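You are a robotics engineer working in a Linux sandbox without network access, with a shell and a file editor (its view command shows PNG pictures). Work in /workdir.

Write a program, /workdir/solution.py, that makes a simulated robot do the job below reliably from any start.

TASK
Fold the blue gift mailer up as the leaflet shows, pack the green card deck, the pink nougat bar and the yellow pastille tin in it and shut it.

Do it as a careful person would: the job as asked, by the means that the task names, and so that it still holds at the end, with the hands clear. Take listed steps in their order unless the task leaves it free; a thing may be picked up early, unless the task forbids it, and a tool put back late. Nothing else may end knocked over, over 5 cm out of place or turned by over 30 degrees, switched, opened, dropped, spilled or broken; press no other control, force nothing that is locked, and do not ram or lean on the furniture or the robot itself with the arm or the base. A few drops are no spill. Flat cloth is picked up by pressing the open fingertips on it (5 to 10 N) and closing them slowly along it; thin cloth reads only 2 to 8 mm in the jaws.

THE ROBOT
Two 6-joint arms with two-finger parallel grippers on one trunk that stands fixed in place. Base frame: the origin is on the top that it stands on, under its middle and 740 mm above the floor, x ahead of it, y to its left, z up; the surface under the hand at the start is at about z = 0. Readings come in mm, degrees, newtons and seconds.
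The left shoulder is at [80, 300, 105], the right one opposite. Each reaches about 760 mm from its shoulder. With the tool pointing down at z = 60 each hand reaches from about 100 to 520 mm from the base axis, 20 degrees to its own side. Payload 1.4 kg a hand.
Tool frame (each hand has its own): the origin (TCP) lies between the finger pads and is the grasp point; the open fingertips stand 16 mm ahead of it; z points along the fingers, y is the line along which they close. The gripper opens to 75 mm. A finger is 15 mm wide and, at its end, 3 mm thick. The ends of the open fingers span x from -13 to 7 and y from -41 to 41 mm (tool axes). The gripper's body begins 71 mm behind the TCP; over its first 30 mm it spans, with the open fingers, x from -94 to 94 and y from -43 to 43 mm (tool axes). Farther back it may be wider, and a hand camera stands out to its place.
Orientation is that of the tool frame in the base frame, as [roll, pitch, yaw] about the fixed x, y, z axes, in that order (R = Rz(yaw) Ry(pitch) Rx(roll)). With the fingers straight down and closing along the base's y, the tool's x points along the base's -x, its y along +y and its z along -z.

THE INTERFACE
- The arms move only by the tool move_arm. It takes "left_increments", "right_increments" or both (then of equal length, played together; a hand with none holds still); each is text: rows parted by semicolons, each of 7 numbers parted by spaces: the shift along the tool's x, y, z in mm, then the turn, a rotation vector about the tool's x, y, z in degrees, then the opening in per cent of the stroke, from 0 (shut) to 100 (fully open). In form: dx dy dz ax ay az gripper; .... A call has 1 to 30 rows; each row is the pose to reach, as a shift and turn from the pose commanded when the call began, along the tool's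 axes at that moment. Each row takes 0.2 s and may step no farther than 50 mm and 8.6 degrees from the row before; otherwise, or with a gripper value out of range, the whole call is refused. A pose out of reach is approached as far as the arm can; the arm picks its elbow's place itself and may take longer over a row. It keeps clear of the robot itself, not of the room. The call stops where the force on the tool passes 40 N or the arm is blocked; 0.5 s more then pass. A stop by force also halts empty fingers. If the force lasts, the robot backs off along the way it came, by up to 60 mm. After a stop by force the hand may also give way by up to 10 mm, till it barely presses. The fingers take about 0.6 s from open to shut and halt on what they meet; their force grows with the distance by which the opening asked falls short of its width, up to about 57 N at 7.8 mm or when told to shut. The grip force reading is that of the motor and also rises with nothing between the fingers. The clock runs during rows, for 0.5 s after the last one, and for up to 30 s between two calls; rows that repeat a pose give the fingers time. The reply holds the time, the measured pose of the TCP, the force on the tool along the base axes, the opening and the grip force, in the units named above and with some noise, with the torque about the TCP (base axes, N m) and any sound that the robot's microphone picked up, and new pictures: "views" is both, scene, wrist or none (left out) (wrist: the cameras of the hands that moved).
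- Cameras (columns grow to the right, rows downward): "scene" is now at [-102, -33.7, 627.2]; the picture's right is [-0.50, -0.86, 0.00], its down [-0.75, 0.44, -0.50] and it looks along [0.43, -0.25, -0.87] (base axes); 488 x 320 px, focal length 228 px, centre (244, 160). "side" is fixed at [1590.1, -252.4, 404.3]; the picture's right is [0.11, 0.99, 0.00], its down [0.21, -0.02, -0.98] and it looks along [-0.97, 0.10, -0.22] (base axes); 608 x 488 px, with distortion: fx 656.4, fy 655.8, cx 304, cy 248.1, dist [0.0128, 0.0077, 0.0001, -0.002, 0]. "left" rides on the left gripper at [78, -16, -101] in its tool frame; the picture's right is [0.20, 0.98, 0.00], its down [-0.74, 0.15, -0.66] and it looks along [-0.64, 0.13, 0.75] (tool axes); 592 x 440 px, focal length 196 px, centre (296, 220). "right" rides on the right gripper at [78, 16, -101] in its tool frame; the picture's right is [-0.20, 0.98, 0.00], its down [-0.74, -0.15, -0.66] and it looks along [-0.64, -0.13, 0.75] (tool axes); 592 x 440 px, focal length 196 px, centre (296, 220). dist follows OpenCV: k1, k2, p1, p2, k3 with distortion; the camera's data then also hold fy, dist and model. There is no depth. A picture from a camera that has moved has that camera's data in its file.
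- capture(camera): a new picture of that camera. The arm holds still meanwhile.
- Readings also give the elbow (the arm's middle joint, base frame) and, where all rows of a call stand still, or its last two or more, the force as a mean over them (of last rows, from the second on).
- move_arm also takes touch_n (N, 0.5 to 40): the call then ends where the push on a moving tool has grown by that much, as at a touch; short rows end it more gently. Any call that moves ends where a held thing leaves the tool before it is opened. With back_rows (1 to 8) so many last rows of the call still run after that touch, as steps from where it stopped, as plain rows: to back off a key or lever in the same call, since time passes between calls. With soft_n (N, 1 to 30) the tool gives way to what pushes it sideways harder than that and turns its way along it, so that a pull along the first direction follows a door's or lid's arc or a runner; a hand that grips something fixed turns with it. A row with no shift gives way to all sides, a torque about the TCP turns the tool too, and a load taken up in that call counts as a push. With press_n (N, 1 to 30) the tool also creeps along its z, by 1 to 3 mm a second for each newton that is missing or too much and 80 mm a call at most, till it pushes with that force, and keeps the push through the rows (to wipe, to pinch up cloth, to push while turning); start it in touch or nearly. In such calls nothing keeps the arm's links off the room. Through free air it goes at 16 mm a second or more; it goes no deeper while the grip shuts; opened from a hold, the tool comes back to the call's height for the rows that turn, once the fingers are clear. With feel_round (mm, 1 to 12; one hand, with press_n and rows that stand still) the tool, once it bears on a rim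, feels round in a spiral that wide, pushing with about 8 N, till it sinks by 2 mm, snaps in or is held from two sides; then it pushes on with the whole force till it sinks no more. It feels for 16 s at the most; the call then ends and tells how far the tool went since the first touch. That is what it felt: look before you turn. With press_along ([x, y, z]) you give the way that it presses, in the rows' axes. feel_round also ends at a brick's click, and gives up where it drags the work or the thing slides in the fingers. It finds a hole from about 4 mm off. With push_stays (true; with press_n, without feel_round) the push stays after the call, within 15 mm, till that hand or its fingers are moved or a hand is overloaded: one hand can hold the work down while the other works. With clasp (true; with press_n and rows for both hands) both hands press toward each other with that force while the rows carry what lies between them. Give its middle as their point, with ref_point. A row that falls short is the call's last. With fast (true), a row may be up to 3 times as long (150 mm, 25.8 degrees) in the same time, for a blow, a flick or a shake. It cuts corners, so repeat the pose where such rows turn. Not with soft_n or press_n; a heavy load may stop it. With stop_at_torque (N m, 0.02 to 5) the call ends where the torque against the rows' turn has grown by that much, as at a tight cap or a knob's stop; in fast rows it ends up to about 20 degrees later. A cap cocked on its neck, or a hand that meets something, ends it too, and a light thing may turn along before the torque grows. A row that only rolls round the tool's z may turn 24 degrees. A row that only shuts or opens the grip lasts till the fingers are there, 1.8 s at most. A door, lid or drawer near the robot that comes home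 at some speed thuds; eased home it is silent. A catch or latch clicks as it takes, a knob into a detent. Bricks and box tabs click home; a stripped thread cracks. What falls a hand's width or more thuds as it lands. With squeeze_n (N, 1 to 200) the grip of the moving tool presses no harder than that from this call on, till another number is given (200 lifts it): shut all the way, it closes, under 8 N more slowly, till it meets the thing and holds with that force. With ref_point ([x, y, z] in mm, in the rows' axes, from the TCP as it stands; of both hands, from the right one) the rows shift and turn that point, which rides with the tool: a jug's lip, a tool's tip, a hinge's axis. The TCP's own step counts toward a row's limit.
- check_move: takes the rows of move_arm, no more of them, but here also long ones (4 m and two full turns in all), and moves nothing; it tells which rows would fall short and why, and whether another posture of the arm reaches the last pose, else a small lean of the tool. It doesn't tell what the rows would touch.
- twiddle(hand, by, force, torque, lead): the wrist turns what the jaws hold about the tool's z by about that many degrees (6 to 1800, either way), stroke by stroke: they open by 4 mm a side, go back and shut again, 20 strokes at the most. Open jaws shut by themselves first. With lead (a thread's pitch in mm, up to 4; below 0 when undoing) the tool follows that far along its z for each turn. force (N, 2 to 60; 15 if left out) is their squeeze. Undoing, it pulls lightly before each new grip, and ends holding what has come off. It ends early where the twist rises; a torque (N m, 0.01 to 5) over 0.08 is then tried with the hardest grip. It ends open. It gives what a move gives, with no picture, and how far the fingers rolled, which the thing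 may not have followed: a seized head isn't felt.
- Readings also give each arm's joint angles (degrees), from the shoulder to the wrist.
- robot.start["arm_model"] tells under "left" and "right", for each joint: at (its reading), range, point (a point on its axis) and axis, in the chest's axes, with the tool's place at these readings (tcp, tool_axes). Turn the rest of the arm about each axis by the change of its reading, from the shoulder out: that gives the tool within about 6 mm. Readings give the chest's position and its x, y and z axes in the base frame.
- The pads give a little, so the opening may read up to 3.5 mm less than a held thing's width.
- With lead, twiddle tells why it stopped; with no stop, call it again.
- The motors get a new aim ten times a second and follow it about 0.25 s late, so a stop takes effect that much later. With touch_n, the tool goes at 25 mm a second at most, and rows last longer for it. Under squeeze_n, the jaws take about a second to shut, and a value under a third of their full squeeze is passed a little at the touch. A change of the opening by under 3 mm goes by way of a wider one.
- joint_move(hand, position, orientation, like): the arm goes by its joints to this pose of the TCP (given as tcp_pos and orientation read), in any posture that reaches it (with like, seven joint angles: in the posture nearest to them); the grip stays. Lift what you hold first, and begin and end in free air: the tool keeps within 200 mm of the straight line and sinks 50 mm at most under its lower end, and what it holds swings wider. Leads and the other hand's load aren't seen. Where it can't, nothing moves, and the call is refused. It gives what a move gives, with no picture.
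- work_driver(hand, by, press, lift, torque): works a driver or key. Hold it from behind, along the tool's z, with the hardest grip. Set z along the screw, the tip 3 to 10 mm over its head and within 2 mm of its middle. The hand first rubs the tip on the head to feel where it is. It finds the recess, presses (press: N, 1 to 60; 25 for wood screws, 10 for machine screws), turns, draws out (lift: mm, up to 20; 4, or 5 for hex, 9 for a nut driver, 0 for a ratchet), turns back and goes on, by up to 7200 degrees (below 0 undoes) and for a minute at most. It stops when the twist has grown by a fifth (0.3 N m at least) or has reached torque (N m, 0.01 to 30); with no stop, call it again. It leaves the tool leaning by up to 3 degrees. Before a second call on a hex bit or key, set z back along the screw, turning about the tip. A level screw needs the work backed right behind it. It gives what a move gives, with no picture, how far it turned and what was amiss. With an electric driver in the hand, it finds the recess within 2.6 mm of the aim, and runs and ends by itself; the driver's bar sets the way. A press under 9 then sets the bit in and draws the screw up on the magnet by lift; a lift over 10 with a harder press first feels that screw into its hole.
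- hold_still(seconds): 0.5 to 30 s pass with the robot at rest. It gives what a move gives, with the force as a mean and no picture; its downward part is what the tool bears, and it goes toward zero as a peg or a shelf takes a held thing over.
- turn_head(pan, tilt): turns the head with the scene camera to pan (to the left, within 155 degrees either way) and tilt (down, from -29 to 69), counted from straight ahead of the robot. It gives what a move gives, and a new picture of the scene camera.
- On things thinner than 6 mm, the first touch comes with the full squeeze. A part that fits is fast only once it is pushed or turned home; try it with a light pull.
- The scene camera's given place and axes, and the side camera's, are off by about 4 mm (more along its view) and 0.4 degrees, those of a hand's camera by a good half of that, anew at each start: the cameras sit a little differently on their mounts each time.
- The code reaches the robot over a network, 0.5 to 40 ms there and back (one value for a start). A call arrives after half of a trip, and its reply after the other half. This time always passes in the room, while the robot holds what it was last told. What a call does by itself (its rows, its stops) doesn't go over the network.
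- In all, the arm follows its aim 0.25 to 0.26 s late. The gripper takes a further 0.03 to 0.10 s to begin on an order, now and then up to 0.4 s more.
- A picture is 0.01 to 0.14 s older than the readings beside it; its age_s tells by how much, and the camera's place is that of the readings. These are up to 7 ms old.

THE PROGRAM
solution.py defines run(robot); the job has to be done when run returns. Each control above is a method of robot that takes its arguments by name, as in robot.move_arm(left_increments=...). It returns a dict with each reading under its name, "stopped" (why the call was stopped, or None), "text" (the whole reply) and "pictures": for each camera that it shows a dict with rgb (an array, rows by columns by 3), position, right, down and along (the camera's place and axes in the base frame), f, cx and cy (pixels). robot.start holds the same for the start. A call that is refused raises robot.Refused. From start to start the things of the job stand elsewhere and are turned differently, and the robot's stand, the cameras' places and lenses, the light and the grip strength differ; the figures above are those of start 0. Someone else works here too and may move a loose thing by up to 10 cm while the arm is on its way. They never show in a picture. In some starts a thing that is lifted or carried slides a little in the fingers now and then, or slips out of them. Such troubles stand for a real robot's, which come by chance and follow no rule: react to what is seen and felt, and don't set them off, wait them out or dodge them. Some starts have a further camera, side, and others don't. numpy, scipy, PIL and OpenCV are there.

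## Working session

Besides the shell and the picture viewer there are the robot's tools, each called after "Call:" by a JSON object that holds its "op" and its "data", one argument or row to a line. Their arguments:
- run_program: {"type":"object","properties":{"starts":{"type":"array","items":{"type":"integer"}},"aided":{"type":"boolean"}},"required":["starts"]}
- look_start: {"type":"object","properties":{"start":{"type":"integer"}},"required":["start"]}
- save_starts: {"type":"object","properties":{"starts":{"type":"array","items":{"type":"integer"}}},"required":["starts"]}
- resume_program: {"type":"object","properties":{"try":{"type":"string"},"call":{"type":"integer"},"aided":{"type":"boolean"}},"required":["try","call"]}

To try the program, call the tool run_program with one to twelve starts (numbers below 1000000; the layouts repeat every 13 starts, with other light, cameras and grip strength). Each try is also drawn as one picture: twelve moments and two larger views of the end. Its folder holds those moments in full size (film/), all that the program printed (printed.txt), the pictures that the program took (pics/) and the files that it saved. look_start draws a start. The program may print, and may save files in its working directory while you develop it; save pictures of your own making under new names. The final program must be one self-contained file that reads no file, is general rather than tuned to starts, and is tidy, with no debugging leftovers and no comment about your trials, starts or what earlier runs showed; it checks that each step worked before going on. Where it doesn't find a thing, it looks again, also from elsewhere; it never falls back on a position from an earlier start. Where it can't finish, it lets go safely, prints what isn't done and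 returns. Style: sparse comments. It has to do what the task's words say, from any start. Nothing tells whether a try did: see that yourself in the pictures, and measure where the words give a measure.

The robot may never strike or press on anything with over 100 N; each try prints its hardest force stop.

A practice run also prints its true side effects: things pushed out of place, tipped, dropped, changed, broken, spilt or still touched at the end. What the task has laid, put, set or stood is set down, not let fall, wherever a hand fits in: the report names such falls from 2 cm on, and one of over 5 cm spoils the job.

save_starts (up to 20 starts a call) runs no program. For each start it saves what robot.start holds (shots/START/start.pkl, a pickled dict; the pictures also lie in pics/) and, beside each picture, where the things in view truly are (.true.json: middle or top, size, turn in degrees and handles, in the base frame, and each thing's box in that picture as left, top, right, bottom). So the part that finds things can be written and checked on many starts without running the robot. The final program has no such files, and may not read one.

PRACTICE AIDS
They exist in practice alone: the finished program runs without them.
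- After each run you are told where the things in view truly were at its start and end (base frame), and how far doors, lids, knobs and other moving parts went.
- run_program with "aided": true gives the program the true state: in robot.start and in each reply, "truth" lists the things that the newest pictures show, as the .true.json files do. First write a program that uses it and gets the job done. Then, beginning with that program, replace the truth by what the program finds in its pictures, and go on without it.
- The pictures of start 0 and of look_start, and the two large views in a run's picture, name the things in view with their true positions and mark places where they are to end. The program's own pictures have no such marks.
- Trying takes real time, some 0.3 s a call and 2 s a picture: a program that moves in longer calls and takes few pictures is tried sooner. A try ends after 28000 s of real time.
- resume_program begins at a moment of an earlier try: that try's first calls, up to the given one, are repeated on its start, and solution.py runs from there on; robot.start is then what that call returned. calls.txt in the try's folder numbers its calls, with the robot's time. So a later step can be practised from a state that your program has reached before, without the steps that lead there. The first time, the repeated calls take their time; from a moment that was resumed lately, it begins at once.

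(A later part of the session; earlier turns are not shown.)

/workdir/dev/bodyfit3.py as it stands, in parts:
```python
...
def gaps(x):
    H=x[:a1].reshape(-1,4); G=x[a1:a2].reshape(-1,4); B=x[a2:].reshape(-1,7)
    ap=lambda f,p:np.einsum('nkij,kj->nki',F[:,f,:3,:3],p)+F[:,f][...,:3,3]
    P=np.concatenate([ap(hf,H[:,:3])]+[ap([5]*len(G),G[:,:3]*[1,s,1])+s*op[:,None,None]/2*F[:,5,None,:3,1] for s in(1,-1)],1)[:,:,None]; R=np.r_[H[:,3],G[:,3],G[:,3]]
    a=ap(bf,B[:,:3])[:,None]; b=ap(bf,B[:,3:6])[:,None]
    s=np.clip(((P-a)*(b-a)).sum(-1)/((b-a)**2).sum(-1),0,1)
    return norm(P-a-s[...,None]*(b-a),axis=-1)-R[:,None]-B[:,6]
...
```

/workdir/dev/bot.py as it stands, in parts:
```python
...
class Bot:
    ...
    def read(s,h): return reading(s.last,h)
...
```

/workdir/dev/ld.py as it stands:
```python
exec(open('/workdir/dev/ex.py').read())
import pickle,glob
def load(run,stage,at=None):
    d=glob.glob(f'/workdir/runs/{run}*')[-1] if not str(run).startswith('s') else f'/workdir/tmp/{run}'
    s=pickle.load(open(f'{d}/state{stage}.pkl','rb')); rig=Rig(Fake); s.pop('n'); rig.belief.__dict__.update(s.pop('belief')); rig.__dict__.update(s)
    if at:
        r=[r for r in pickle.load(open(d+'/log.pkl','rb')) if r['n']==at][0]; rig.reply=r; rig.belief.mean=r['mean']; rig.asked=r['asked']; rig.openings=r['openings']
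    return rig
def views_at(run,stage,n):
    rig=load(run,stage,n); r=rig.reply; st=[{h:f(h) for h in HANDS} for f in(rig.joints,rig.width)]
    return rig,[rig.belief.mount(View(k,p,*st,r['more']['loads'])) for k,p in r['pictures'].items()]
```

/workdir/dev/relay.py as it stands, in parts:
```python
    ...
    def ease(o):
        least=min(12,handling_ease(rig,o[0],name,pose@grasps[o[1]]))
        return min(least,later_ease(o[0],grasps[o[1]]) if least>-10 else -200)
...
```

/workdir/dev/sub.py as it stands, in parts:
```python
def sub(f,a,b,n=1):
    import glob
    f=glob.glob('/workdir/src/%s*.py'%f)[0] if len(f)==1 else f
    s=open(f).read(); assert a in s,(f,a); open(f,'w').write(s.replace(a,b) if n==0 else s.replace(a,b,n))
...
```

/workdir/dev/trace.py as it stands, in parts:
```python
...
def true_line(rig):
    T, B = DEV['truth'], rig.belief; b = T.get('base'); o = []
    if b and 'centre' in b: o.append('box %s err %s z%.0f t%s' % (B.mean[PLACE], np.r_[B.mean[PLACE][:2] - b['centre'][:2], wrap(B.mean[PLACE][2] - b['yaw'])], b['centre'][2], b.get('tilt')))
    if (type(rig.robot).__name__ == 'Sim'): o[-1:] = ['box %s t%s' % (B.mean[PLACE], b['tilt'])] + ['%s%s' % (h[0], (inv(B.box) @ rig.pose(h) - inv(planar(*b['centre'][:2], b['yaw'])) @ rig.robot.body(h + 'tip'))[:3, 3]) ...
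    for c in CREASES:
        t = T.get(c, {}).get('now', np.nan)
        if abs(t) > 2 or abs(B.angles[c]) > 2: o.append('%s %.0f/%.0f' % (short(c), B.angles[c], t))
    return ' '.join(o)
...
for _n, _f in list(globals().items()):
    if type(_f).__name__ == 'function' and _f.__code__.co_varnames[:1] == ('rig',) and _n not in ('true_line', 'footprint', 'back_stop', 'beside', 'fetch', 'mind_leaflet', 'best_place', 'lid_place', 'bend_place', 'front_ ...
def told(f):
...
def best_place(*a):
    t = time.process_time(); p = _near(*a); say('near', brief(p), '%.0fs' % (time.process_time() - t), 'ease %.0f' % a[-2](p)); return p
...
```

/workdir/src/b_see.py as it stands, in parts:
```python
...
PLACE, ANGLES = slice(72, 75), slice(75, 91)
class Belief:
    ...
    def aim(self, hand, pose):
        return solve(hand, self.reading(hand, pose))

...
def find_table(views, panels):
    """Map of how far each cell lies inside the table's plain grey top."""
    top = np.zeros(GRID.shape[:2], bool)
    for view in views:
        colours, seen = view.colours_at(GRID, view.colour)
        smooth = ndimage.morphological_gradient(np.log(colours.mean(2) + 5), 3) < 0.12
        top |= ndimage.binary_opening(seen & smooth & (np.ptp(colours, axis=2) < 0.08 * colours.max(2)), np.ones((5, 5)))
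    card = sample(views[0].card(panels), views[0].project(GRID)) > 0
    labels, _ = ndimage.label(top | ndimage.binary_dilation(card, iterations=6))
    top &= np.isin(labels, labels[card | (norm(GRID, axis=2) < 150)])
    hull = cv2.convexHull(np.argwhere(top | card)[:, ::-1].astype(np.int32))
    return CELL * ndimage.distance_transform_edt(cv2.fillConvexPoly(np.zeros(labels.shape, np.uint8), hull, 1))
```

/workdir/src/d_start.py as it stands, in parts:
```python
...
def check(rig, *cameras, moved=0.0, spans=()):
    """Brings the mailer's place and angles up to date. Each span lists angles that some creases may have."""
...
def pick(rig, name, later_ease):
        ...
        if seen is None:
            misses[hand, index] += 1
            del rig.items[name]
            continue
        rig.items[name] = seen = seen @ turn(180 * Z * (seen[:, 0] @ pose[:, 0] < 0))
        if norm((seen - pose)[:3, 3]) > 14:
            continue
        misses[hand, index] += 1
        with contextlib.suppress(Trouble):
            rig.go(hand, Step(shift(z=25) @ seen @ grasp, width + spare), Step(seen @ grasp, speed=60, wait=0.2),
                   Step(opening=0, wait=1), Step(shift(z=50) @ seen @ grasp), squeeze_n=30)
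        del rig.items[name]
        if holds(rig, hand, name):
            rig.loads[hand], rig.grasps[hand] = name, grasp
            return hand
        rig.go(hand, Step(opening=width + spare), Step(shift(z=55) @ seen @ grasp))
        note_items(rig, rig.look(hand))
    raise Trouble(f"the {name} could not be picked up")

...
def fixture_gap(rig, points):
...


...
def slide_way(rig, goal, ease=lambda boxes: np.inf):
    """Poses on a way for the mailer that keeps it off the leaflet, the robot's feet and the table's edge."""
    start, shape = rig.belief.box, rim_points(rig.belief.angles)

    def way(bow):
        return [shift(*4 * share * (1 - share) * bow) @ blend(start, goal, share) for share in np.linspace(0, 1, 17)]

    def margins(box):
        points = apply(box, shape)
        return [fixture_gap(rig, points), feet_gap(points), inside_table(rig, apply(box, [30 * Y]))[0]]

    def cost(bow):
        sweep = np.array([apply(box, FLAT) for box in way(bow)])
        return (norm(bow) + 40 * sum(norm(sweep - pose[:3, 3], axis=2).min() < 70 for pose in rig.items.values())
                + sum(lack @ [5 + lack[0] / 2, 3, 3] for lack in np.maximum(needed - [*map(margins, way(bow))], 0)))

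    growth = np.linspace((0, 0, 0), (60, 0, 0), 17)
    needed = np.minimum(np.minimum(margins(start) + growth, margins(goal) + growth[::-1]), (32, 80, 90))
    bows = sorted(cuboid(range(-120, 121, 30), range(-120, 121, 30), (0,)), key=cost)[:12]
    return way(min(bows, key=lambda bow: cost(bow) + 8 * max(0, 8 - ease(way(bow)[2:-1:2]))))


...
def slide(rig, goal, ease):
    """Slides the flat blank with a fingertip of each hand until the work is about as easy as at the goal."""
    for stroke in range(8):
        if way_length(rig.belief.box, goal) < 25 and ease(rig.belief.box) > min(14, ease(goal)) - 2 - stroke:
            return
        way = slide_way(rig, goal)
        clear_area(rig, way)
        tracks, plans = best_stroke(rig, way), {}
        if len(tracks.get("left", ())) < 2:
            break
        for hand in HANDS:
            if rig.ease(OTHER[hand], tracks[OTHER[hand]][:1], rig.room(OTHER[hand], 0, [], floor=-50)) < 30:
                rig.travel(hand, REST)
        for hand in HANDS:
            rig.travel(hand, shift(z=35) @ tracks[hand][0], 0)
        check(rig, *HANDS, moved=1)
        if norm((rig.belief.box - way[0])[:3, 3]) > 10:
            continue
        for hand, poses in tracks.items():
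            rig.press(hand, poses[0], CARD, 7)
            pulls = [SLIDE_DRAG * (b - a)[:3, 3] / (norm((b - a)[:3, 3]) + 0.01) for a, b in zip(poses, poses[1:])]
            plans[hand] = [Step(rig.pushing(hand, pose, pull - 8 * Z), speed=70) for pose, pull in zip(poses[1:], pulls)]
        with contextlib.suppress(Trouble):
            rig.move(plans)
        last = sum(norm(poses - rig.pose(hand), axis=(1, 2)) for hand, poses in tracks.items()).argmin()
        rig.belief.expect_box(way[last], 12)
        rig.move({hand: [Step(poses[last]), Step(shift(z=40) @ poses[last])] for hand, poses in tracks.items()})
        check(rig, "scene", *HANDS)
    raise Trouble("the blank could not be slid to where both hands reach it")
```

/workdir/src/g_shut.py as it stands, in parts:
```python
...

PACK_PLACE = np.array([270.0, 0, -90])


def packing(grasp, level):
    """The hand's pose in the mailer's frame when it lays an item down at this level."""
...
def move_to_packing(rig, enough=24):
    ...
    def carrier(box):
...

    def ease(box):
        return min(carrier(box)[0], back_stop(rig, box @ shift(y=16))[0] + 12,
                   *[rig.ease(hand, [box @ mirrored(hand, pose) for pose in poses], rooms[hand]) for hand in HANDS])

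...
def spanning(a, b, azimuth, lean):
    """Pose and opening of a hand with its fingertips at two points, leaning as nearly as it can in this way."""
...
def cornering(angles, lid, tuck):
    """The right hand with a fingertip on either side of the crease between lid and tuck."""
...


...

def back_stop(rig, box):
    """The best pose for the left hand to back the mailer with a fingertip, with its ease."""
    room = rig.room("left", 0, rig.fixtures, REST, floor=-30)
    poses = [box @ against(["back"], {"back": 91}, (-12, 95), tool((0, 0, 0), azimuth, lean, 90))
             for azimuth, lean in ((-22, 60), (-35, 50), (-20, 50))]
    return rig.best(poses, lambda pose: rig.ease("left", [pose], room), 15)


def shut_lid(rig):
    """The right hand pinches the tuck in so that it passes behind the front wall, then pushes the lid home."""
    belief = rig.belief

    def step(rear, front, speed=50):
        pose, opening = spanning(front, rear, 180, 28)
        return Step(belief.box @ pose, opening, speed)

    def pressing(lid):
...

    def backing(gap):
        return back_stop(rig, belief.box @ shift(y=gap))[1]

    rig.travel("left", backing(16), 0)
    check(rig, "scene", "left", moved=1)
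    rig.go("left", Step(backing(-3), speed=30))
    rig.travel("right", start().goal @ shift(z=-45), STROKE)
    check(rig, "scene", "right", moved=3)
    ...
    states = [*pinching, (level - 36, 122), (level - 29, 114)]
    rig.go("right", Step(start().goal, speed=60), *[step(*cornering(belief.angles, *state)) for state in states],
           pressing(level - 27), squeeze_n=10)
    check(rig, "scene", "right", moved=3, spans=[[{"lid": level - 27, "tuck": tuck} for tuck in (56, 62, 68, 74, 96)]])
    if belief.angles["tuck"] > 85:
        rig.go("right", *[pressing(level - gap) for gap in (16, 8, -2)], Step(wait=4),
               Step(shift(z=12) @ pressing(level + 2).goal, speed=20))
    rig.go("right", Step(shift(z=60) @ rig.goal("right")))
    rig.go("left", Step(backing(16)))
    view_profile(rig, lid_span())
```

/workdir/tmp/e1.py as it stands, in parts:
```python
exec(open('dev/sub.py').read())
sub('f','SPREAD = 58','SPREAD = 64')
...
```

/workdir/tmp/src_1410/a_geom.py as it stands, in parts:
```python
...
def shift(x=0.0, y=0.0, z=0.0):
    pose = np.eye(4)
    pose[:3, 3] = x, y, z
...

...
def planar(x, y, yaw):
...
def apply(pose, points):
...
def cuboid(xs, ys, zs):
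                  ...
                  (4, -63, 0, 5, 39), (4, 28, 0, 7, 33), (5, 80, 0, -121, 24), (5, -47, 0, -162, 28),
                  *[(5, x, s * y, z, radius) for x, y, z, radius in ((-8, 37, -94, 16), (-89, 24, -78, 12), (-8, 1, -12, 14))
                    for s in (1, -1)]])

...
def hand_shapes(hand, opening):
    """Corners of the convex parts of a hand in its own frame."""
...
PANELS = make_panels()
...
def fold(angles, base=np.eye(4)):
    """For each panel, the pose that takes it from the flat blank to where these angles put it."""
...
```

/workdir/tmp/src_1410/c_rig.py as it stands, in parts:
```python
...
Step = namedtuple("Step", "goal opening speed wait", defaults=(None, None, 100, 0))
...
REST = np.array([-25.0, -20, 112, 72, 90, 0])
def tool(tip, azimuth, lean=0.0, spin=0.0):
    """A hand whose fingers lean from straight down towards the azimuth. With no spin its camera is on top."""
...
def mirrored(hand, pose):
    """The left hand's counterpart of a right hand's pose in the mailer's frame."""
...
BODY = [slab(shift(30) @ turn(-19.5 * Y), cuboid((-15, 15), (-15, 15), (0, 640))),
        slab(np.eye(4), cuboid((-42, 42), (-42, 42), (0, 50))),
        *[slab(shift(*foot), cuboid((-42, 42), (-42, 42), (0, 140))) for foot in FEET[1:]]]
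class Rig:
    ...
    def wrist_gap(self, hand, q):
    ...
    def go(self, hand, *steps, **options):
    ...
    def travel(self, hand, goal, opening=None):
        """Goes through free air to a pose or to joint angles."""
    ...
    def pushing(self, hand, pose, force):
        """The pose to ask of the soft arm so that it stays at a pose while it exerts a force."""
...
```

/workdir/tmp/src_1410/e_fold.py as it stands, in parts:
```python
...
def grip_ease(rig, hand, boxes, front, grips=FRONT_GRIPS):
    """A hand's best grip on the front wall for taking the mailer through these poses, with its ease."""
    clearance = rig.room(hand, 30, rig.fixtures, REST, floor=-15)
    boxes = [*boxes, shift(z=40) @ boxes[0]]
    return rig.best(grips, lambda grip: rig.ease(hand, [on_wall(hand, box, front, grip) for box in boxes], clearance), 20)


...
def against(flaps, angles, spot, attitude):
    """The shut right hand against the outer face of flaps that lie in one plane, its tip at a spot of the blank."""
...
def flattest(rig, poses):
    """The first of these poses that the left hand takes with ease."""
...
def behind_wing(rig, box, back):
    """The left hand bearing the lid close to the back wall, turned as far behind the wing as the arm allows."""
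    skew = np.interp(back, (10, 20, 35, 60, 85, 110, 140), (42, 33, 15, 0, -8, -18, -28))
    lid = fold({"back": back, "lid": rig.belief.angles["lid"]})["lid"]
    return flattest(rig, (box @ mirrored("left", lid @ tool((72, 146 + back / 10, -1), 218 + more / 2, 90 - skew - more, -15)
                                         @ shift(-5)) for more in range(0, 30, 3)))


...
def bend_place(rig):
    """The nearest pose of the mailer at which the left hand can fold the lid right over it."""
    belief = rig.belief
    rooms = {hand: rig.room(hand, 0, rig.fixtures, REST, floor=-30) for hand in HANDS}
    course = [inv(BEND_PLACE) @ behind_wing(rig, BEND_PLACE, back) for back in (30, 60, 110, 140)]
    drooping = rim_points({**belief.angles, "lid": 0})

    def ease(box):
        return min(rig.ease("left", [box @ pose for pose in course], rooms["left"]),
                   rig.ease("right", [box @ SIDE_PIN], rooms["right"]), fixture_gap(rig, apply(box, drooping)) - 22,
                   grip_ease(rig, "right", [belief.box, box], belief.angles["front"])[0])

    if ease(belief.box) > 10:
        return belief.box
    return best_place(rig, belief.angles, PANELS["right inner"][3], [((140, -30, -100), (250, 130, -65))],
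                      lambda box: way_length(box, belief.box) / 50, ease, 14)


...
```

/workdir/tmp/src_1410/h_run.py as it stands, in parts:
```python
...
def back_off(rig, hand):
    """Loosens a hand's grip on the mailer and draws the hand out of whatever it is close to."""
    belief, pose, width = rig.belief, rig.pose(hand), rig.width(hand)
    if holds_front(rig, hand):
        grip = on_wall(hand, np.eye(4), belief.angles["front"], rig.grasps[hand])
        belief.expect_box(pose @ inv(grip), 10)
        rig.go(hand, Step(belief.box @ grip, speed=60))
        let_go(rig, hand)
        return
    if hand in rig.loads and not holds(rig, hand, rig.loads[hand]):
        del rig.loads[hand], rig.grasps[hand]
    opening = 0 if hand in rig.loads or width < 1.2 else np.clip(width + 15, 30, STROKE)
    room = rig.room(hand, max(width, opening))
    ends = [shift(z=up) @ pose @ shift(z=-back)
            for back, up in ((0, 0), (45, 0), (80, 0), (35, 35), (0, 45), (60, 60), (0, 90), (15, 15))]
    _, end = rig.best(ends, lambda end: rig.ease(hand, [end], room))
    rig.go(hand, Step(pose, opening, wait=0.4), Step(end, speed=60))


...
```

```bash
cd /workdir && sed -n '539,558p' tmp/s11/out.txt | cut -c1-250; rm -f tmp/a.png; ./film 11 $(sed -n '540p' tmp/s11/out.txt | grep -o ' t[0-9]*' | head -1 | tr -d ' t' | awk '{print $1-4, $1+3}') 8 -420,60,420 0,60,40 330
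```

```text
== 15 shut the lid
m 413 t711 l d[1 0 0] F[ 0  0 -3] o0.0 | 231 17 2 -90 0
fit 415 sl 0.80 box [232.9  18.8 -90. ] t0 l[1.4 2.  0.1] r[ 0.6  3.2 -1.4] F 85/85 B 91/91 L 34/35 T 62/62 lfe 98/90 lbe 85/90 lw 88/88 lo 90/90 lt 90/90 li 90/90 rfe 86/90 rbe 80/90 rw 88/88 ro 90/90 rt 90/90 ri 90/90
m 416 t712 l d[2 0 0] F[2 1 0] o0.0 | 228 17 2 -90 0
m 417 t717 r d[2 0 0] F[0 0 0] o75.0 | 227 17 2 -90 0
fit 419 sr 0.97 box [229.9  17.9 -90.2] t0 l[ 0.6  0.7 -0.7] r[-3.   0.8 -0.4] F 85/85 B 91/91 L 34/34 T 62/62 lfe 98/90 lbe 85/90 lw 88/88 lo 90/90 lt 90/90 li 90/90 rfe 86/90 rbe 80/90 rw 88/88 ro 90/90 rt 90/90 ri 90/90
m 420 t723 r d[0 1 1] F[-1  0  1] o72.0 | 227 17 2 -90 0 B89 L69 T100
fit 422 sr 0.84 box [231.2  19.2 -90.3] t0 l[ 1.5 -1.  -0.2] r[-1.7 -1.6  0.1] F 85/85 B 91/89 L 66/69 T 99/100 lfe 98/90 lbe 85/90 lw 88/88 lo 90/90 lt 90/90 li 90/90 rfe 86/90 rbe 80/90 rw 88/88 ro 90/90 rt 90/90 ri 90/90
m 423 t730 r d[1 1 0] F[-1 -1  1] o72.0 | 227 17 2 -90 0 B90 L93 T87
m 424 t731 r d[1 1 0] F[-1 -1  2] o72.0 | 227 17 2 -90 0
m 425 t732 l d[-12   4   3] F[-8  4  2] o0.0 | 227 17 2 -90 0
> view_profile .. call 425 t732
 m 426 t734 r d[-1  0  0] F[ 0  2 -3] o75.0 | 227 17 2 -90 0
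 m 427 t738 l d[ 1 -1  0] F[ 2 -2  0] o75.0 | 227 17 2 -90 0
 fit 430 lrs 0.99 box [230.   19.6 -89.9] t0 l[ 3.  -0.5  0.3] r[-1.4 -0.8  0.2] F 85/85 B 91/90 L 90/93 T 85/87 lfe 98/90 lbe 85/90 lw 88/88 lo 90/90 lt 90/90 li 90/90 rfe 86/90 rbe 80/90 rw 88/88 ro 90/90 rt 90/90 ri 90/90
  hits {'Lfin-back': 5, 'Rfin-tuck': 6, 'Rfin-lid': 8, 'Lhous-leaflet': 45, 'Lheel-leaflet': 41, 'Lfin-table': 19}
== done 15 call 430 t738 cpu9
== 16 take the hands away
m 431 t742 r d[1 0 0] F[ 0  2 -1] o75.0 | 227 17 2 -90 0
m 432 t746 l d[ 1  0 -1] F[-1  0 -1] o75.0 | 227 17 2 -90 0
```

View /workdir/tmp/a.png

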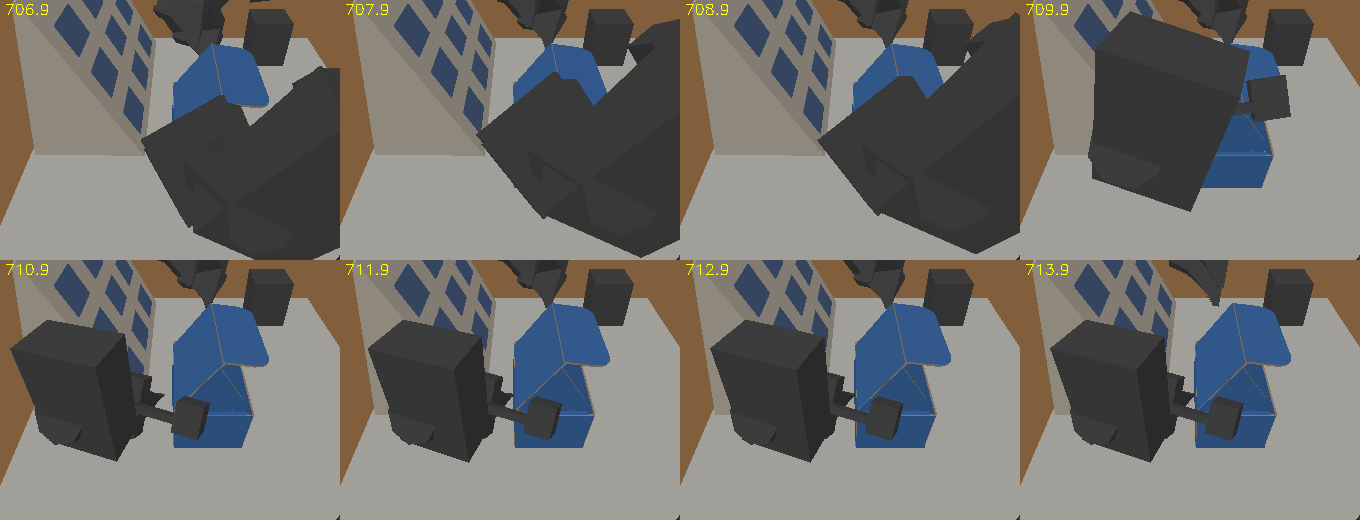

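```bash
cd /workdir && cat > tmp/c2.py <<'E'
exec(open('/workdir/dev/ld.py').read())
rig=load('s11',15); belief=rig.belief; print(belief.mean[PLACE],rig.fixtures[-1][0][:3,3])
room = rig.room("left", 0, rig.fixtures, REST, floor=-30)
for place in (belief.mean[PLACE],(231.2,19.2,-90.3)):
  box=planar(*place)@shift(y=16)
  for az,lean in ((-22,60),(-35,50),(-20,50),(-12,60),(-12,70),(-22,70),(-10,50)):
    p=box @ against(["back"], {"back": 91}, (-12, 95), tool((0, 0, 0), az, lean, 90)); q,m=belief.aim('left',p)
    print(az,lean,p[:3,3],'ease %.0f margin %.0f'%(rig.ease('left',[p],room),m),'gap %.0f'%fixture_gap(rig,apply(p,np.vstack(hand_shapes('left',0)))),'wrist %.0f'%rig.wrist_gap('left',q),q)
E
python tmp/c2.py;  rm -f tmp/a.png; ./film 11 730 735.5 8 -300,260,420 0,60,40 330
```

```text
[232.2  18.6 -89.8] [ 460.4 -169.3  106. ]
-22 60 [307.8  30.9  42.6] ease 4 margin 27 gap 0 wrist 59 [20.3 33.6 98.2 50.2 28.9 -2.4]
-35 50 [307.6  30.9  42.6] ease -20 margin 18 gap 0 wrist 15 [ 24.7  40.4  80.8  70.1  39.8 -14.8]
-20 50 [307.9  30.9  42.6] ease -5 margin 37 gap 0 wrist 42 [22.8 28.7 99.5 47.8 39.   5.2]
-12 60 [307.9  30.9  42.6] ease 15 margin 28 gap 17 wrist 74 [ 19.3  24.8 112.5  29.3  29.8  15.3]
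-12 70 [307.9  30.9  42.6] ease 17 margin 18 gap 20 wrist 90 [ 17.2  27.9 115.9  21.   19.6  16. ]
-22 70 [307.7  30.9  42.6] ease 7 margin 17 gap 9 wrist 74 [18.2 38.4 97.7 52.5 19.1 -9.3]
-10 50 [308.   30.9  42.6] ease 11 margin 38 gap 6 wrist 56 [ 22.2  21.3 110.9  33.1  40.5  19.3]
-22 60 [306.9  30.8  42.6] ease 3 margin 27 gap 0 wrist 58 [20.4 33.8 97.8 51.  28.9 -3.2]
-35 50 [306.7  30.8  42.6] ease -20 margin 17 gap 0 wrist 14 [ 24.9  40.6  80.5  70.6  39.9 -15.4]
-20 50 [307.1  30.8  42.6] ease -6 margin 37 gap 0 wrist 41 [22.9 28.9 99.1 48.4 38.9  4.6]
-12 60 [307.1  30.8  42.6] ease 15 margin 28 gap 16 wrist 73 [ 19.4  25.1 112.1  30.1  29.7  14.6]
-12 70 [307.   30.8  42.6] ease 16 margin 18 gap 21 wrist 89 [ 17.3  28.2 115.3  22.3  19.5  14.9]
-22 70 [306.8  30.8  42.6] ease 6 margin 17 gap 8 wrist 73 [ 18.4  38.8  97.1  53.7  19.2 -10.4]
-10 50 [307.1  30.8  42.6] ease 10 margin 38 gap 5 wrist 55 [ 22.2  21.5 110.6  33.6  40.4  18.7]
```

View /workdir/tmp/a.png

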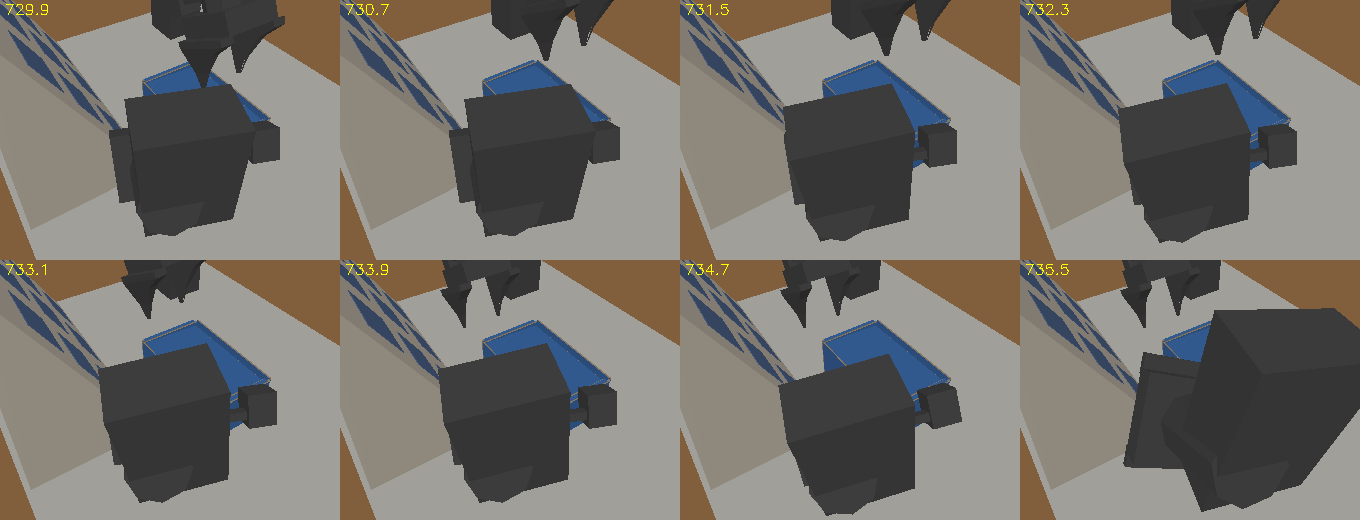

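```bash
cd /workdir && cat > tmp/c2.py <<'E'
exec(open('/workdir/dev/ld.py').read())
rig=load('s11',15); belief=rig.belief
for az,lean,spin in ((-22,60,90),(-12,60,90),(-12,70,90),(-8,65,90),(-12,65,70),(-12,65,110),(-15,65,125),(-20,65,140),(-20,65,40),(-25,65,180)):
  for x in(-12,-25):
    p=against(["back"], {"back": 91}, (x, 95), tool((0, 0, 0), az, lean, spin)); o=[]
    for place in ((231.2,19.2,-90.3),(270,0,-90),(215,60,-95),(240,-20,-90)):
      box=planar(*place); 
      rq=belief.aim('right',box@spanning(*cornering(belief.angles,60,110)[::-1],180,28)[0])[0]
      o.append('%.0f/%.0f'%(rig.ease('left',[box@shift(y=10)@p],rig.room("left", 0, rig.fixtures if not o else BODY, REST, floor=-30)),rig.ease('left',[box@p],rig.room("left", 0, [], rq, floor=-30))))
    print(az,lean,spin,x,*o,'leaf %.0f'%fixture_gap(rig,apply(belief.box@shift(y=10)@p,np.vstack(hand_shapes('left',0)))),'low %.0f'%apply(p,np.vstack(hand_shapes('left',0)))[:,2].min(),[gaps('left',p,{**belief.angles,'lid':l},lim=18) for l in (25,)])
E
python tmp/c2.py
```

```text
-22 60 90 -12 3/54 40/39 49/53 15/14 leaf 0 low 41 [{'fin-back': 0, 'heel-back': 12, 'fin-lid': 8, 'heel-lid': 13, 'cam-lid': 18}]
-22 60 90 -25 16/54 54/54 43/47 29/29 leaf 11 low 41 [{'fin-back': 2, 'heel-back': 13, 'fin-lid': 8, 'heel-lid': 12}]
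-12 60 90 -12 18/56 55/54 54/54 30/30 leaf 17 low 41 [{'fin-back': 0, 'heel-back': 8, 'palm-back': 12, 'fin-lid': 5, 'heel-lid': 7, 'palm-lid': 12, 'cam-lid': 14, 'fin-lbe': 14, 'heel-lbe': 14, 'palm-lbe': 14, 'fin-lw': 16, 'heel-lw': 15, 'palm-lw': 15, 'cam-lw': 11, 'fin-lo': 15, 'heel-lo': 14, 'palm-lo': 14, 'heel-lt': 16, 'palm-lt': 16, 'fin-li': 16, 'heel-li': 16, 'palm-li': 16}]
-12 60 90 -25 29/55 55/55 54/54 45/44 leaf 30 low 41 [{'fin-back': 1, 'heel-back': 8, 'palm-back': 11, 'fin-lid': 5, 'heel-lid': 8, 'palm-lid': 14, 'fin-lbe': 12, 'heel-lbe': 12, 'palm-lbe': 12, 'fin-lw': 13, 'heel-lw': 13, 'palm-lw': 14, 'fin-lo': 12, 'heel-lo': 12, 'palm-lo': 11, 'fin-lt': 14, 'heel-lt': 14, 'palm-lt': 14, 'fin-li': 13, 'heel-li': 13, 'palm-li': 13}]
-12 70 90 -12 19/35 36/36 34/34 39/40 leaf 24 low 30 [{'fin-back': 0, 'heel-back': 8, 'palm-back': 12, 'fin-lid': 6, 'heel-lid': 8, 'palm-lid': 12, 'fin-lbe': 14, 'heel-lbe': 14, 'palm-lbe': 14, 'fin-lw': 16, 'heel-lw': 15, 'palm-lw': 15, 'fin-lo': 14, 'heel-lo': 14, 'palm-lo': 14, 'heel-lt': 16, 'palm-lt': 16, 'fin-li': 16, 'heel-li': 16, 'palm-li': 16}]
-12 70 90 -25 30/35 35/35 35/35 38/38 leaf 32 low 30 [{'fin-back': 1, 'heel-back': 8, 'palm-back': 12, 'fin-lid': 7, 'heel-lid': 8, 'palm-lid': 14, 'fin-lbe': 12, 'heel-lbe': 12, 'palm-lbe': 12, 'fin-lw': 13, 'heel-lw': 13, 'palm-lw': 14, 'fin-lo': 12, 'heel-lo': 12, 'palm-lo': 11, 'fin-lt': 14, 'heel-lt': 14, 'palm-lt': 14, 'fin-li': 13, 'heel-li': 13, 'palm-li': 13}]
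-8 65 90 -12 23/48 48/49 44/44 44/44 leaf 27 low 37 [{'fin-back': 0, 'heel-back': 5, 'palm-back': 8, 'fin-lid': 4, 'heel-lid': 5, 'palm-lid': 8, 'fin-lbe': 12, 'heel-lbe': 9, 'palm-lbe': 9, 'heel-lw': 10, 'palm-lw': 10, 'cam-lw': 14, 'fin-lo': 14, 'heel-lo': 8, 'palm-lo': 9, 'heel-lt': 11, 'palm-lt': 11, 'fin-li': 12, 'heel-li': 11, 'palm-li': 11}]
-8 65 90 -25 33/47 47/47 44/44 51/51 leaf 35 low 37 [{'fin-back': 1, 'heel-back': 5, 'palm-back': 9, 'fin-lid': 4, 'heel-lid': 5, 'palm-lid': 11, 'fin-lbe': 8, 'heel-lbe': 8, 'palm-lbe': 10, 'fin-lw': 9, 'heel-lw': 9, 'palm-lw': 12, 'fin-lo': 7, 'heel-lo': 7, 'palm-lo': 7, 'fin-lt': 12, 'heel-lt': 10, 'palm-lt': 9, 'fin-li': 9, 'heel-li': 9, 'palm-li': 11}]
-12 65 70 -12 20/45 45/45 44/44 46/46 leaf 26 low 10 [{'fin-back': 1, 'heel-back': 5, 'palm-back': 6, 'fin-lid': 10, 'heel-lid': 11, 'palm-lid': 12, 'cam-lid': 9, 'fin-lbe': 13, 'heel-lbe': 6, 'palm-lbe': 6, 'fin-lw': 17, 'heel-lw': 15, 'palm-lw': 15, 'cam-lw': 10, 'fin-lo': 15, 'heel-lo': 6, 'palm-lo': 4, 'heel-lt': 14, 'palm-lt': 14, 'fin-li': 11, 'heel-li': 8, 'palm-li': 9}]
-12 65 70 -25 32/44 44/45 45/45 46/46 leaf 33 low 10 [{'fin-back': 1, 'heel-back': 5, 'palm-back': 11, 'fin-lid': 10, 'heel-lid': 11, 'palm-lid': 14, 'fin-lbe': 5, 'heel-lbe': 5, 'palm-lbe': 11, 'fin-lw': 15, 'heel-lw': 15, 'palm-lw': 14, 'fin-lo': 6, 'heel-lo': 5, 'palm-lo': 9, 'fin-lt': 14, 'heel-lt': 14, 'palm-lt': 14, 'fin-li': 8, 'heel-li': 8, 'palm-li': 13}]
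-12 65 110 -12 15/46 47/47 44/44 32/32 leaf 15 low 38 [{'fin-back': 0, 'heel-back': 4, 'palm-back': 10, 'fin-lid': 3, 'heel-lid': 4, 'palm-lid': 10, 'heel-lbe': 16, 'palm-lbe': 16, 'fin-lw': 17, 'heel-lw': 12, 'palm-lw': 12, 'heel-lo': 15, 'palm-lo': 15, 'heel-lt': 16, 'palm-lt': 16, 'fin-li': 17, 'heel-li': 15, 'palm-li': 15}]
-12 65 110 -25 28/45 46/46 44/44 47/46 leaf 27 low 38 [{'fin-back': 1, 'heel-back': 5, 'palm-back': 11, 'fin-lid': 2, 'heel-lid': 4, 'palm-lid': 10, 'fin-lbe': 12, 'heel-lbe': 12, 'palm-lbe': 11, 'fin-lw': 8, 'heel-lw': 8, 'palm-lw': 10, 'fin-lo': 12, 'heel-lo': 11, 'palm-lo': 10, 'fin-lt': 13, 'heel-lt': 12, 'palm-lt': 11, 'fin-li': 11, 'heel-li': 11, 'palm-li': 12}]
-15 65 125 -12 10/45 46/46 44/44 25/24 leaf 13 low 34 [{'fin-back': 0, 'heel-back': 3, 'palm-back': 9, 'fin-lid': 2, 'heel-lid': 2, 'palm-lid': 6, 'heel-lbe': 17, 'palm-lbe': 17, 'fin-lw': 15, 'heel-lw': 9, 'palm-lw': 6, 'heel-lo': 16, 'palm-lo': 16, 'heel-lt': 16, 'palm-lt': 16, 'heel-li': 16, 'palm-li': 15}]
-15 65 125 -25 23/45 45/45 45/45 39/38 leaf 24 low 34 [{'fin-back': 0, 'heel-back': 2, 'palm-back': 11, 'fin-lid': 3, 'heel-lid': 3, 'palm-lid': 6, 'fin-lbe': 12, 'heel-lbe': 12, 'palm-lbe': 12, 'fin-lw': 6, 'heel-lw': 5, 'palm-lw': 7, 'fin-lo': 13, 'heel-lo': 11, 'palm-lo': 10, 'fin-lt': 10, 'heel-lt': 10, 'palm-lt': 10, 'fin-li': 10, 'heel-li': 10, 'palm-li': 14}]
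-20 65 140 -12 9/44 41/40 46/46 16/15 leaf 8 low 17 [{'fin-back': 0, 'heel-back': 4, 'palm-back': 9, 'fin-lid': 5, 'heel-lid': 4, 'palm-lid': 1, 'heel-lbe': 16, 'palm-lbe': 16, 'fin-lw': 13, 'heel-lw': 7, 'palm-lw': 1, 'heel-lo': 15, 'palm-lo': 15, 'fin-lt': 16, 'heel-lt': 13, 'palm-lt': 13, 'fin-li': 16, 'heel-li': 13, 'palm-li': 13}]
-20 65 140 -25 22/44 44/44 44/47 30/29 leaf 18 low 17 [{'fin-back': 1, 'heel-back': 4, 'palm-back': 12, 'fin-lid': 5, 'heel-lid': 5, 'palm-lid': 9, 'fin-lbe': 10, 'heel-lbe': 10, 'palm-lbe': 13, 'fin-lw': 8, 'heel-lw': 7, 'palm-lw': 10, 'fin-lo': 11, 'heel-lo': 9, 'palm-lo': 9, 'fin-lt': 8, 'heel-lt': 7, 'palm-lt': 10, 'fin-li': 7, 'heel-li': 7, 'palm-li': 16}]
-20 65 40 -12 21/23 23/23 23/23 23/23 leaf 23 low -15 [{'fin-back': 0, 'heel-back': 6, 'palm-back': 6, 'fin-lid': 13, 'heel-lid': 13, 'palm-lid': 12, 'cam-lid': 13, 'cam-tuck': 18, 'fin-lbe': 14, 'heel-lbe': 8, 'palm-lbe': 5, 'fin-lw': 16, 'heel-lw': 16, 'palm-lw': 15, 'cam-lw': 14, 'fin-lo': 16, 'heel-lo': 8, 'palm-lo': 3, 'fin-lt': 16, 'heel-lt': 13, 'palm-lt': 13, 'fin-li': 12, 'heel-li': 9, 'palm-li': 9}]
-20 65 40 -25 23/23 23/23 23/23 23/23 leaf 31 low -15 [{'fin-back': 1, 'heel-back': 6, 'palm-back': 13, 'fin-lid': 14, 'heel-lid': 14, 'palm-lid': 17, 'fin-lbe': 6, 'heel-lbe': 6, 'palm-lbe': 13, 'fin-lw': 17, 'heel-lw': 17, 'palm-lw': 18, 'fin-lo': 7, 'heel-lo': 6, 'palm-lo': 10, 'fin-lt': 15, 'heel-lt': 15, 'palm-lt': 14, 'fin-li': 8, 'heel-li': 7, 'palm-li': 16}]
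-25 65 180 -12 23/23 23/23 6/8 15/14 leaf 39 low -2 [{'fin-back': 0, 'heel-back': 7, 'palm-back': 4, 'fin-lid': 0, 'heel-lid': 7, 'palm-lid': 2, 'palm-tuck': 16, 'fin-lbe': 14, 'heel-lbe': 14, 'palm-lbe': 4, 'fin-lw': 13, 'heel-lw': 13, 'palm-lw': 3, 'fin-lo': 15, 'heel-lo': 14, 'palm-lo': 0, 'fin-lt': 17, 'heel-lt': 16, 'palm-lt': 1, 'fin-li': 15, 'heel-li': 15, 'palm-li': 7}]
-25 65 180 -25 23/23 23/23 -2/-1 23/23 leaf 44 low -2 [{'fin-back': 0, 'heel-back': 8, 'palm-back': 14, 'fin-lid': 0, 'heel-lid': 7, 'palm-lid': 7, 'palm-tuck': 16, 'fin-lbe': 11, 'heel-lbe': 10, 'palm-lbe': 15, 'fin-lw': 11, 'heel-lw': 10, 'palm-lw': 7, 'fin-lo': 11, 'heel-lo': 9, 'palm-lo': 11, 'fin-lt': 13, 'heel-lt': 12, 'palm-lt': 12, 'fin-li': 12, 'heel-li': 11, 'palm-li': 17}]
```

```bash
cd /workdir && cat > tmp/e.py <<'E'
exec(open('dev/sub.py').read())
s=open('src/g_shut.py').read()
a=s.index('def back_stop'); b=s.index('def shut_lid')
s=s[:a]+s[b:]
open('src/g_shut.py','w').write(s)
sub('g','PACK_PLACE = np.array([270.0, 0, -90])\n','''PACK_PLACE = np.array([270.0, 0, -90])
# The left hand backing the mailer with a fingertip.
BACK_STOP = against(["back"], {"back": 91}, (-20, 92), tool((0, 0, 0), -14, 62, 90))
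''')
sub('g','''        return min(carrier(box)[0], back_stop(rig, box @ shift(y=16))[0] + 12,
''','''        return min(carrier(box)[0], rig.ease("left", [box @ shift(y=12) @ BACK_STOP], rooms["left"]) + 6,
''')
sub('g','''    def backing(gap):
        return back_stop(rig, belief.box @ shift(y=gap))[1]

    rig.travel("left", backing(16), 0)
    check(rig, "scene", "left", moved=1)
    rig.go("left", Step(backing(-3), speed=30))
''','''    def backing(gap, away=0):
        return belief.box @ shift(-away, gap, away) @ BACK_STOP

    rig.travel("left", backing(18, 40), 0)
    check(rig, "scene", "left", moved=1)
    rig.go("left", Step(backing(12), speed=60), Step(backing(-3), speed=30))
''')
sub('g','''    rig.go("left", Step(backing(16)))
''','''    rig.go("left", Step(backing(6), speed=60), Step(backing(14, 65)))
''')
sub('e','''fixture_gap(rig, apply(box, drooping)) - 22,''','''fixture_gap(rig, apply(box, drooping)) - 15,''')
sub('e','''    return best_place(rig, belief.angles, PANELS["right inner"][3], [((140, -30, -100), (250, 130, -65))],
''','''    regions = [((140, -30, -100), (250, 130, -65)), ((200, 160, -105), (250, 240, -85))]
    return best_place(rig, belief.angles, PANELS["right inner"][3], regions,
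''')
sub('d','''    bows = sorted(cuboid(range(-120, 121, 30), range(-120, 121, 30), (0,)), key=cost)[:12]
    return way(min(bows, key=lambda bow: cost(bow) + 8 * max(0, 8 - ease(way(bow)[2:-1:2]))))
''','''    least, best = np.inf, None
    for bow in sorted(cuboid(range(-120, 121, 30), range(-120, 121, 30), (0,)), key=cost):
        if cost(bow) >= least:
            break
        strain = max(0, 8 - ease(way(bow)[2:-1:2]))
        if (total := cost(bow) + strain * (8 + 5 * strain)) < least:
            least, best = total, bow
    return way(best)
''')
sub('h','''        rig.go(hand, Step(belief.box @ grip, speed=60))
''','''        with contextlib.suppress(Trouble):
            rig.go(hand, Step(belief.box @ grip, speed=60))
''')
sub('a','''                  *[(5, x, s * y, z, radius) for x, y, z, radius in ((-8, 37, -94, 16), (-89, 24, -78, 12), (-8, 1, -12, 14))
                    for s in (1, -1)]])''','''                  *[(5, x, s * y, z, radius) for x, y, z, radius in (
                      (-8, 37, -94, 16), (-89, 24, -78, 12), (-8, 1, -12, 14)) for s in (1, -1)]])''')
sub('b','''        top |= ndimage.binary_opening(seen & smooth & (np.ptp(colours, axis=2) < 0.08 * colours.max(2)), np.ones((5, 5)))
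''','''        grey = np.ptp(colours, axis=2) < 0.08 * colours.max(2)
        top |= ndimage.binary_opening(seen & smooth & grey, np.ones((5, 5)))
''')
sub('d','''            plans[hand] = [Step(rig.pushing(hand, pose, pull - 8 * Z), speed=70) for pose, pull in zip(poses[1:], pulls)]
''','''            plans[hand] = [Step(rig.pushing(hand, pose, pull - 8 * Z), speed=70)
                           for pose, pull in zip(poses[1:], pulls)]
''')
sub('e','''    clearance = rig.room(hand, 30, rig.fixtures, REST, floor=-15)
''','''    room = rig.room(hand, 30, rig.fixtures, REST, floor=-15)
''')
sub('e','for box in boxes], clearance), 20)','for box in boxes], room), 20)')
sub('e','''    return flattest(rig, (box @ mirrored("left", lid @ tool((72, 146 + back / 10, -1), 218 + more / 2, 90 - skew - more, -15)
                                         @ shift(-5)) for more in range(0, 30, 3)))
''','''    poses = (tool((72, 146 + back / 10, -1), 218 + more / 2, 90 - skew - more, -15) for more in range(0, 30, 3))
    return flattest(rig, (box @ mirrored("left", lid @ pose @ shift(-5)) for pose in poses))
''')
E
python tmp/e.py; sed -i "s/'back_stop', //" dev/trace.py; awk 'length>120{print FILENAME":"FNR": "$0}' src/*.py; ./batch "3 99 tries=2 moves=1" 4 11; ./sum 4 11; grep -h "near\|leaflet'\|leaflet-" tmp/s4/out.txt tmp/s11/out.txt | cut -c1-200
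```

```text
4:  FAILED Trouble('a move ended early: stopped in row 4 (left hand): force')
   RETRY [bend_back:362, travel:295] stopped in row 3 (left hand): force
   RETRY [bend_back:362, travel:295] stopped in row 4 (left hand): force
11: 16 call 428 t744 cpu1 ALL DONE
near [195. 179.   0. -87.] 6s ease -5
near [191. 172.   0. -90.] 6s ease -6
near [159.  20.   0. -87.] 5s ease 15
  near [227. -54.   0. -84.] 0s ease 21
  near [229. -41.   0. -88.] 0s ease 18
  near [ 196.   67.    0. -100.] 29s ease 5
  near [ 205.  104.    0. -108.] 2s ease 15
  near [226.  42.   0. -92.] 0s ease 15
  near [242.  51.   0. -97.] 3s ease 25
 near [266.  97.   0. -96.] 27s ease 15
  near [248. -28.   0. -94.] 0s ease 32
 near [250. -28.   0. -95.] 0s ease 24
near [228.  21.   0. -87.] 18s ease 26
```

```bash
cd /workdir && cat > tmp/c.py <<'E'
exec(open('/workdir/dev/ld.py').read())
rig=load('s4',3); belief=rig.belief
room = rig.room("left", 0, rig.fixtures, REST, floor=-16)
for pl in((218,10,-88),(159,20,-87),(220,205,-97),(215,200,-100),(235,215,-95),(215,200,-90),(215,185,-105),(200,170,-110),(225,200,-110)):
  box=planar(*pl); print(pl)
  for back in (30,60,85,110,125,137):
    skew = np.interp(back, (10, 20, 35, 60, 85, 110, 140), (42, 33, 15, 0, -8, -18, -28))
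    lid = fold({"back": back, "lid": 0})["lid"]
    es=[rig.ease('left',[box@mirrored('left',lid@tool((72, 146 + back / 10, -1), 218 + more / 2, 90 - skew - more, -15)@shift(-5))],room) for more in range(0,30,3)]
    p=inv(box)@behind_wing(rig,box,back)
    print('  ',back,np.round(es).astype(int),gaps('left',p,{**belief.angles,'back':back},lim=-1))
E
python tmp/c.py | cut -c1-170
```

```text
(218, 10, -88)
   30 [37 44 52 59 59 60 60 60 61 61] {'fin-lid': -4, 'fin-lw': -8, 'heel-lw': -10, 'palm-lw': -7}
   60 [51 59 65 70 75 76 76 76 76 76] {'fin-lw': -4, 'heel-lw': -5, 'palm-lw': -2}
   85 [75 80 86 87 87 87 87 88 88 88] {}
   110 [66 63 62 61 62 64 66 65 62 60] {}
   125 [42 41 42 45 48 53 48 43 39 35] {}
   137 [33 35 38 40 34 28 24 20 19 18] {}
(159, 20, -87)
   30 [37 44 52 59 59 60 60 60 61 61] {'fin-lid': -4, 'fin-lw': -8, 'heel-lw': -10, 'palm-lw': -7}
   60 [64 70 75 79 83 85 88 90 92 93] {'fin-lw': -4, 'heel-lw': -5, 'palm-lw': -2}
   85 [65 65 66 67 69 72 74 73 71 70] {}
   110 [30 33 37 41 45 48 45 43 41 41] {}
   125 [23 27 31 32 29 27 26 25 25 24] {}
   137 [18 24 22 19 17 15 13 11 10  9] {}
(220, 205, -97)
   30 [-18 -11  -5   1   8  14  20  26  32  38] {'fin-lid': -5, 'fin-lw': -8, 'heel-lw': -10}
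   60 [-28 -21 -14  -7   0   7  14  21  28  34] {'fin-lid': -5, 'fin-lw': -8, 'heel-lw': -10, 'palm-lw': -3}
   85 [-14  -8  -2   5  12  18  25  32  38  45] {'fin-lid': -3, 'fin-lw': -7, 'heel-lw': -10, 'palm-lw': -7}
   110 [-2  2  7 11 16 20 25 30 22 14] {}
   125 [ 6  9 12 14 17 19 21 14  8  2] {}
   137 [12 13 14 15 16 16 16 15 11  6] {}
(215, 200, -100)
   30 [-18 -12  -5   1   7  13  19  25  31  37] {'fin-lid': -5, 'fin-lw': -8, 'heel-lw': -10}
   60 [-29 -22 -15  -8  -1   6  13  20  27  34] {'fin-lid': -5, 'fin-lw': -8, 'heel-lw': -10, 'palm-lw': -3}
   85 [-15  -9  -2   4  11  17  24  31  37  44] {'fin-lid': -3, 'fin-lw': -7, 'heel-lw': -10, 'palm-lw': -7}
   110 [-3  1  6 10 15 19 24 29 24 16] {'fin-lw': -1, 'heel-lw': -1}
   125 [ 5  8 11 13 16 18 20 17 10  4] {}
   137 [11 12 13 14 14 15 14 14 12  8] {}
(235, 215, -95)
   30 [-24 -17 -10  -4   3   9  16  22  28  34] {'fin-lid': -5, 'fin-lw': -8, 'heel-lw': -10}
   60 [-34 -26 -18 -11  -4   4  11  18  25  32] {'fin-lid': -5, 'fin-lw': -8, 'heel-lw': -10, 'palm-lw': -3}
   85 [-17 -11  -4   3  10  17  24  31  38  45] {'fin-lid': -3, 'fin-lw': -7, 'heel-lw': -10, 'palm-lw': -7}
   110 [-3  1  6 11 16 21 26 32 33 25] {}
   125 [ 6 10 13 16 19 22 25 25 18 11] {}
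   137 [14 15 17 18 19 20 21 21 17 12] {}
(215, 200, -90)
   30 [-6  0  6 12 17 23 28 34 39 44] {'fin-lid': -4, 'fin-lw': -8, 'heel-lw': -10}
   60 [-18 -11  -4   2   9  16  22  29  35  41] {'fin-lid': -4, 'fin-lw': -8, 'heel-lw': -11, 'palm-lw': -6}
   85 [-6  0  6 12 19 25 31 37 44 50] {'fin-lid': -2, 'fin-lw': -6, 'heel-lw': -9, 'palm-lw': -4}
   110 [  4   8  12  16  20  19  11   2  -6 -14] {}
   125 [ 10  13  15  14   8   2  -4  -9 -14 -19] {}
   137 [ 14  15  15  12   8   4  -1  -5 -10 -15] {}
(215, 185, -105)
   30 [-22 -15  -8  -2   5  11  17  23  30  36] {'fin-lid': -5, 'fin-lw': -8, 'heel-lw': -10}
   60 [-32 -24 -17  -9  -2   5  12  19  26  33] {'fin-lid': -5, 'fin-lw': -8, 'heel-lw': -10, 'palm-lw': -3}
   85 [-16  -9  -3   4  11  18  25  32  39  45] {'fin-lid': -3, 'fin-lw': -7, 'heel-lw': -10, 'palm-lw': -7}
   110 [-3  2  7 12 17 22 27 32 34 27] {}
   125 [ 7 10 13 16 19 22 25 22 14  8] {}
   137 [14 15 17 18 19 19 20 16 10  5] {}
(200, 170, -110)
   30 [-19 -12  -6   0   7  13  19  25  31  37] {'fin-lid': -5, 'fin-lw': -8, 'heel-lw': -10}
   60 [-29 -22 -15  -7   0   7  14  21  28  35] {'fin-lid': -5, 'fin-lw': -8, 'heel-lw': -10, 'palm-lw': -3}
   85 [-14  -8  -1   5  12  19  26  33  39  46] {'fin-lid': -3, 'fin-lw': -7, 'heel-lw': -10, 'palm-lw': -7}
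   110 [-2  3  8 12 17 22 27 32 33 26] {}
   125 [ 7 10 13 16 19 22 24 18 11  4] {}
   137 [14 15 16 17 18 19 17 11  5 -1] {}
(225, 200, -110)
   30 [-37 -30 -22 -15  -7   0   7  14  21  27] {'fin-lid': -4, 'fin-lw': -8, 'heel-lw': -3}
   60 [-45 -37 -29 -21 -13  -6   2   9  17  24] {'fin-lid': -4, 'fin-lw': -8, 'heel-lw': -11}
   85 [-26 -20 -13  -6   1   8  15  22  30  37] {'fin-lid': -4, 'fin-lw': -8, 'heel-lw': -10, 'palm-lw': -4}
   110 [-11  -6  -2   3   8  13  18  24  29  34] {'fin-lid': -1, 'fin-lw': -3, 'heel-lw': -4}
   125 [ 0  3  6  9 12 15 18 21 24 27] {}
   137 [ 8 10 11 13 14 15 16 17 18 18] {}
```

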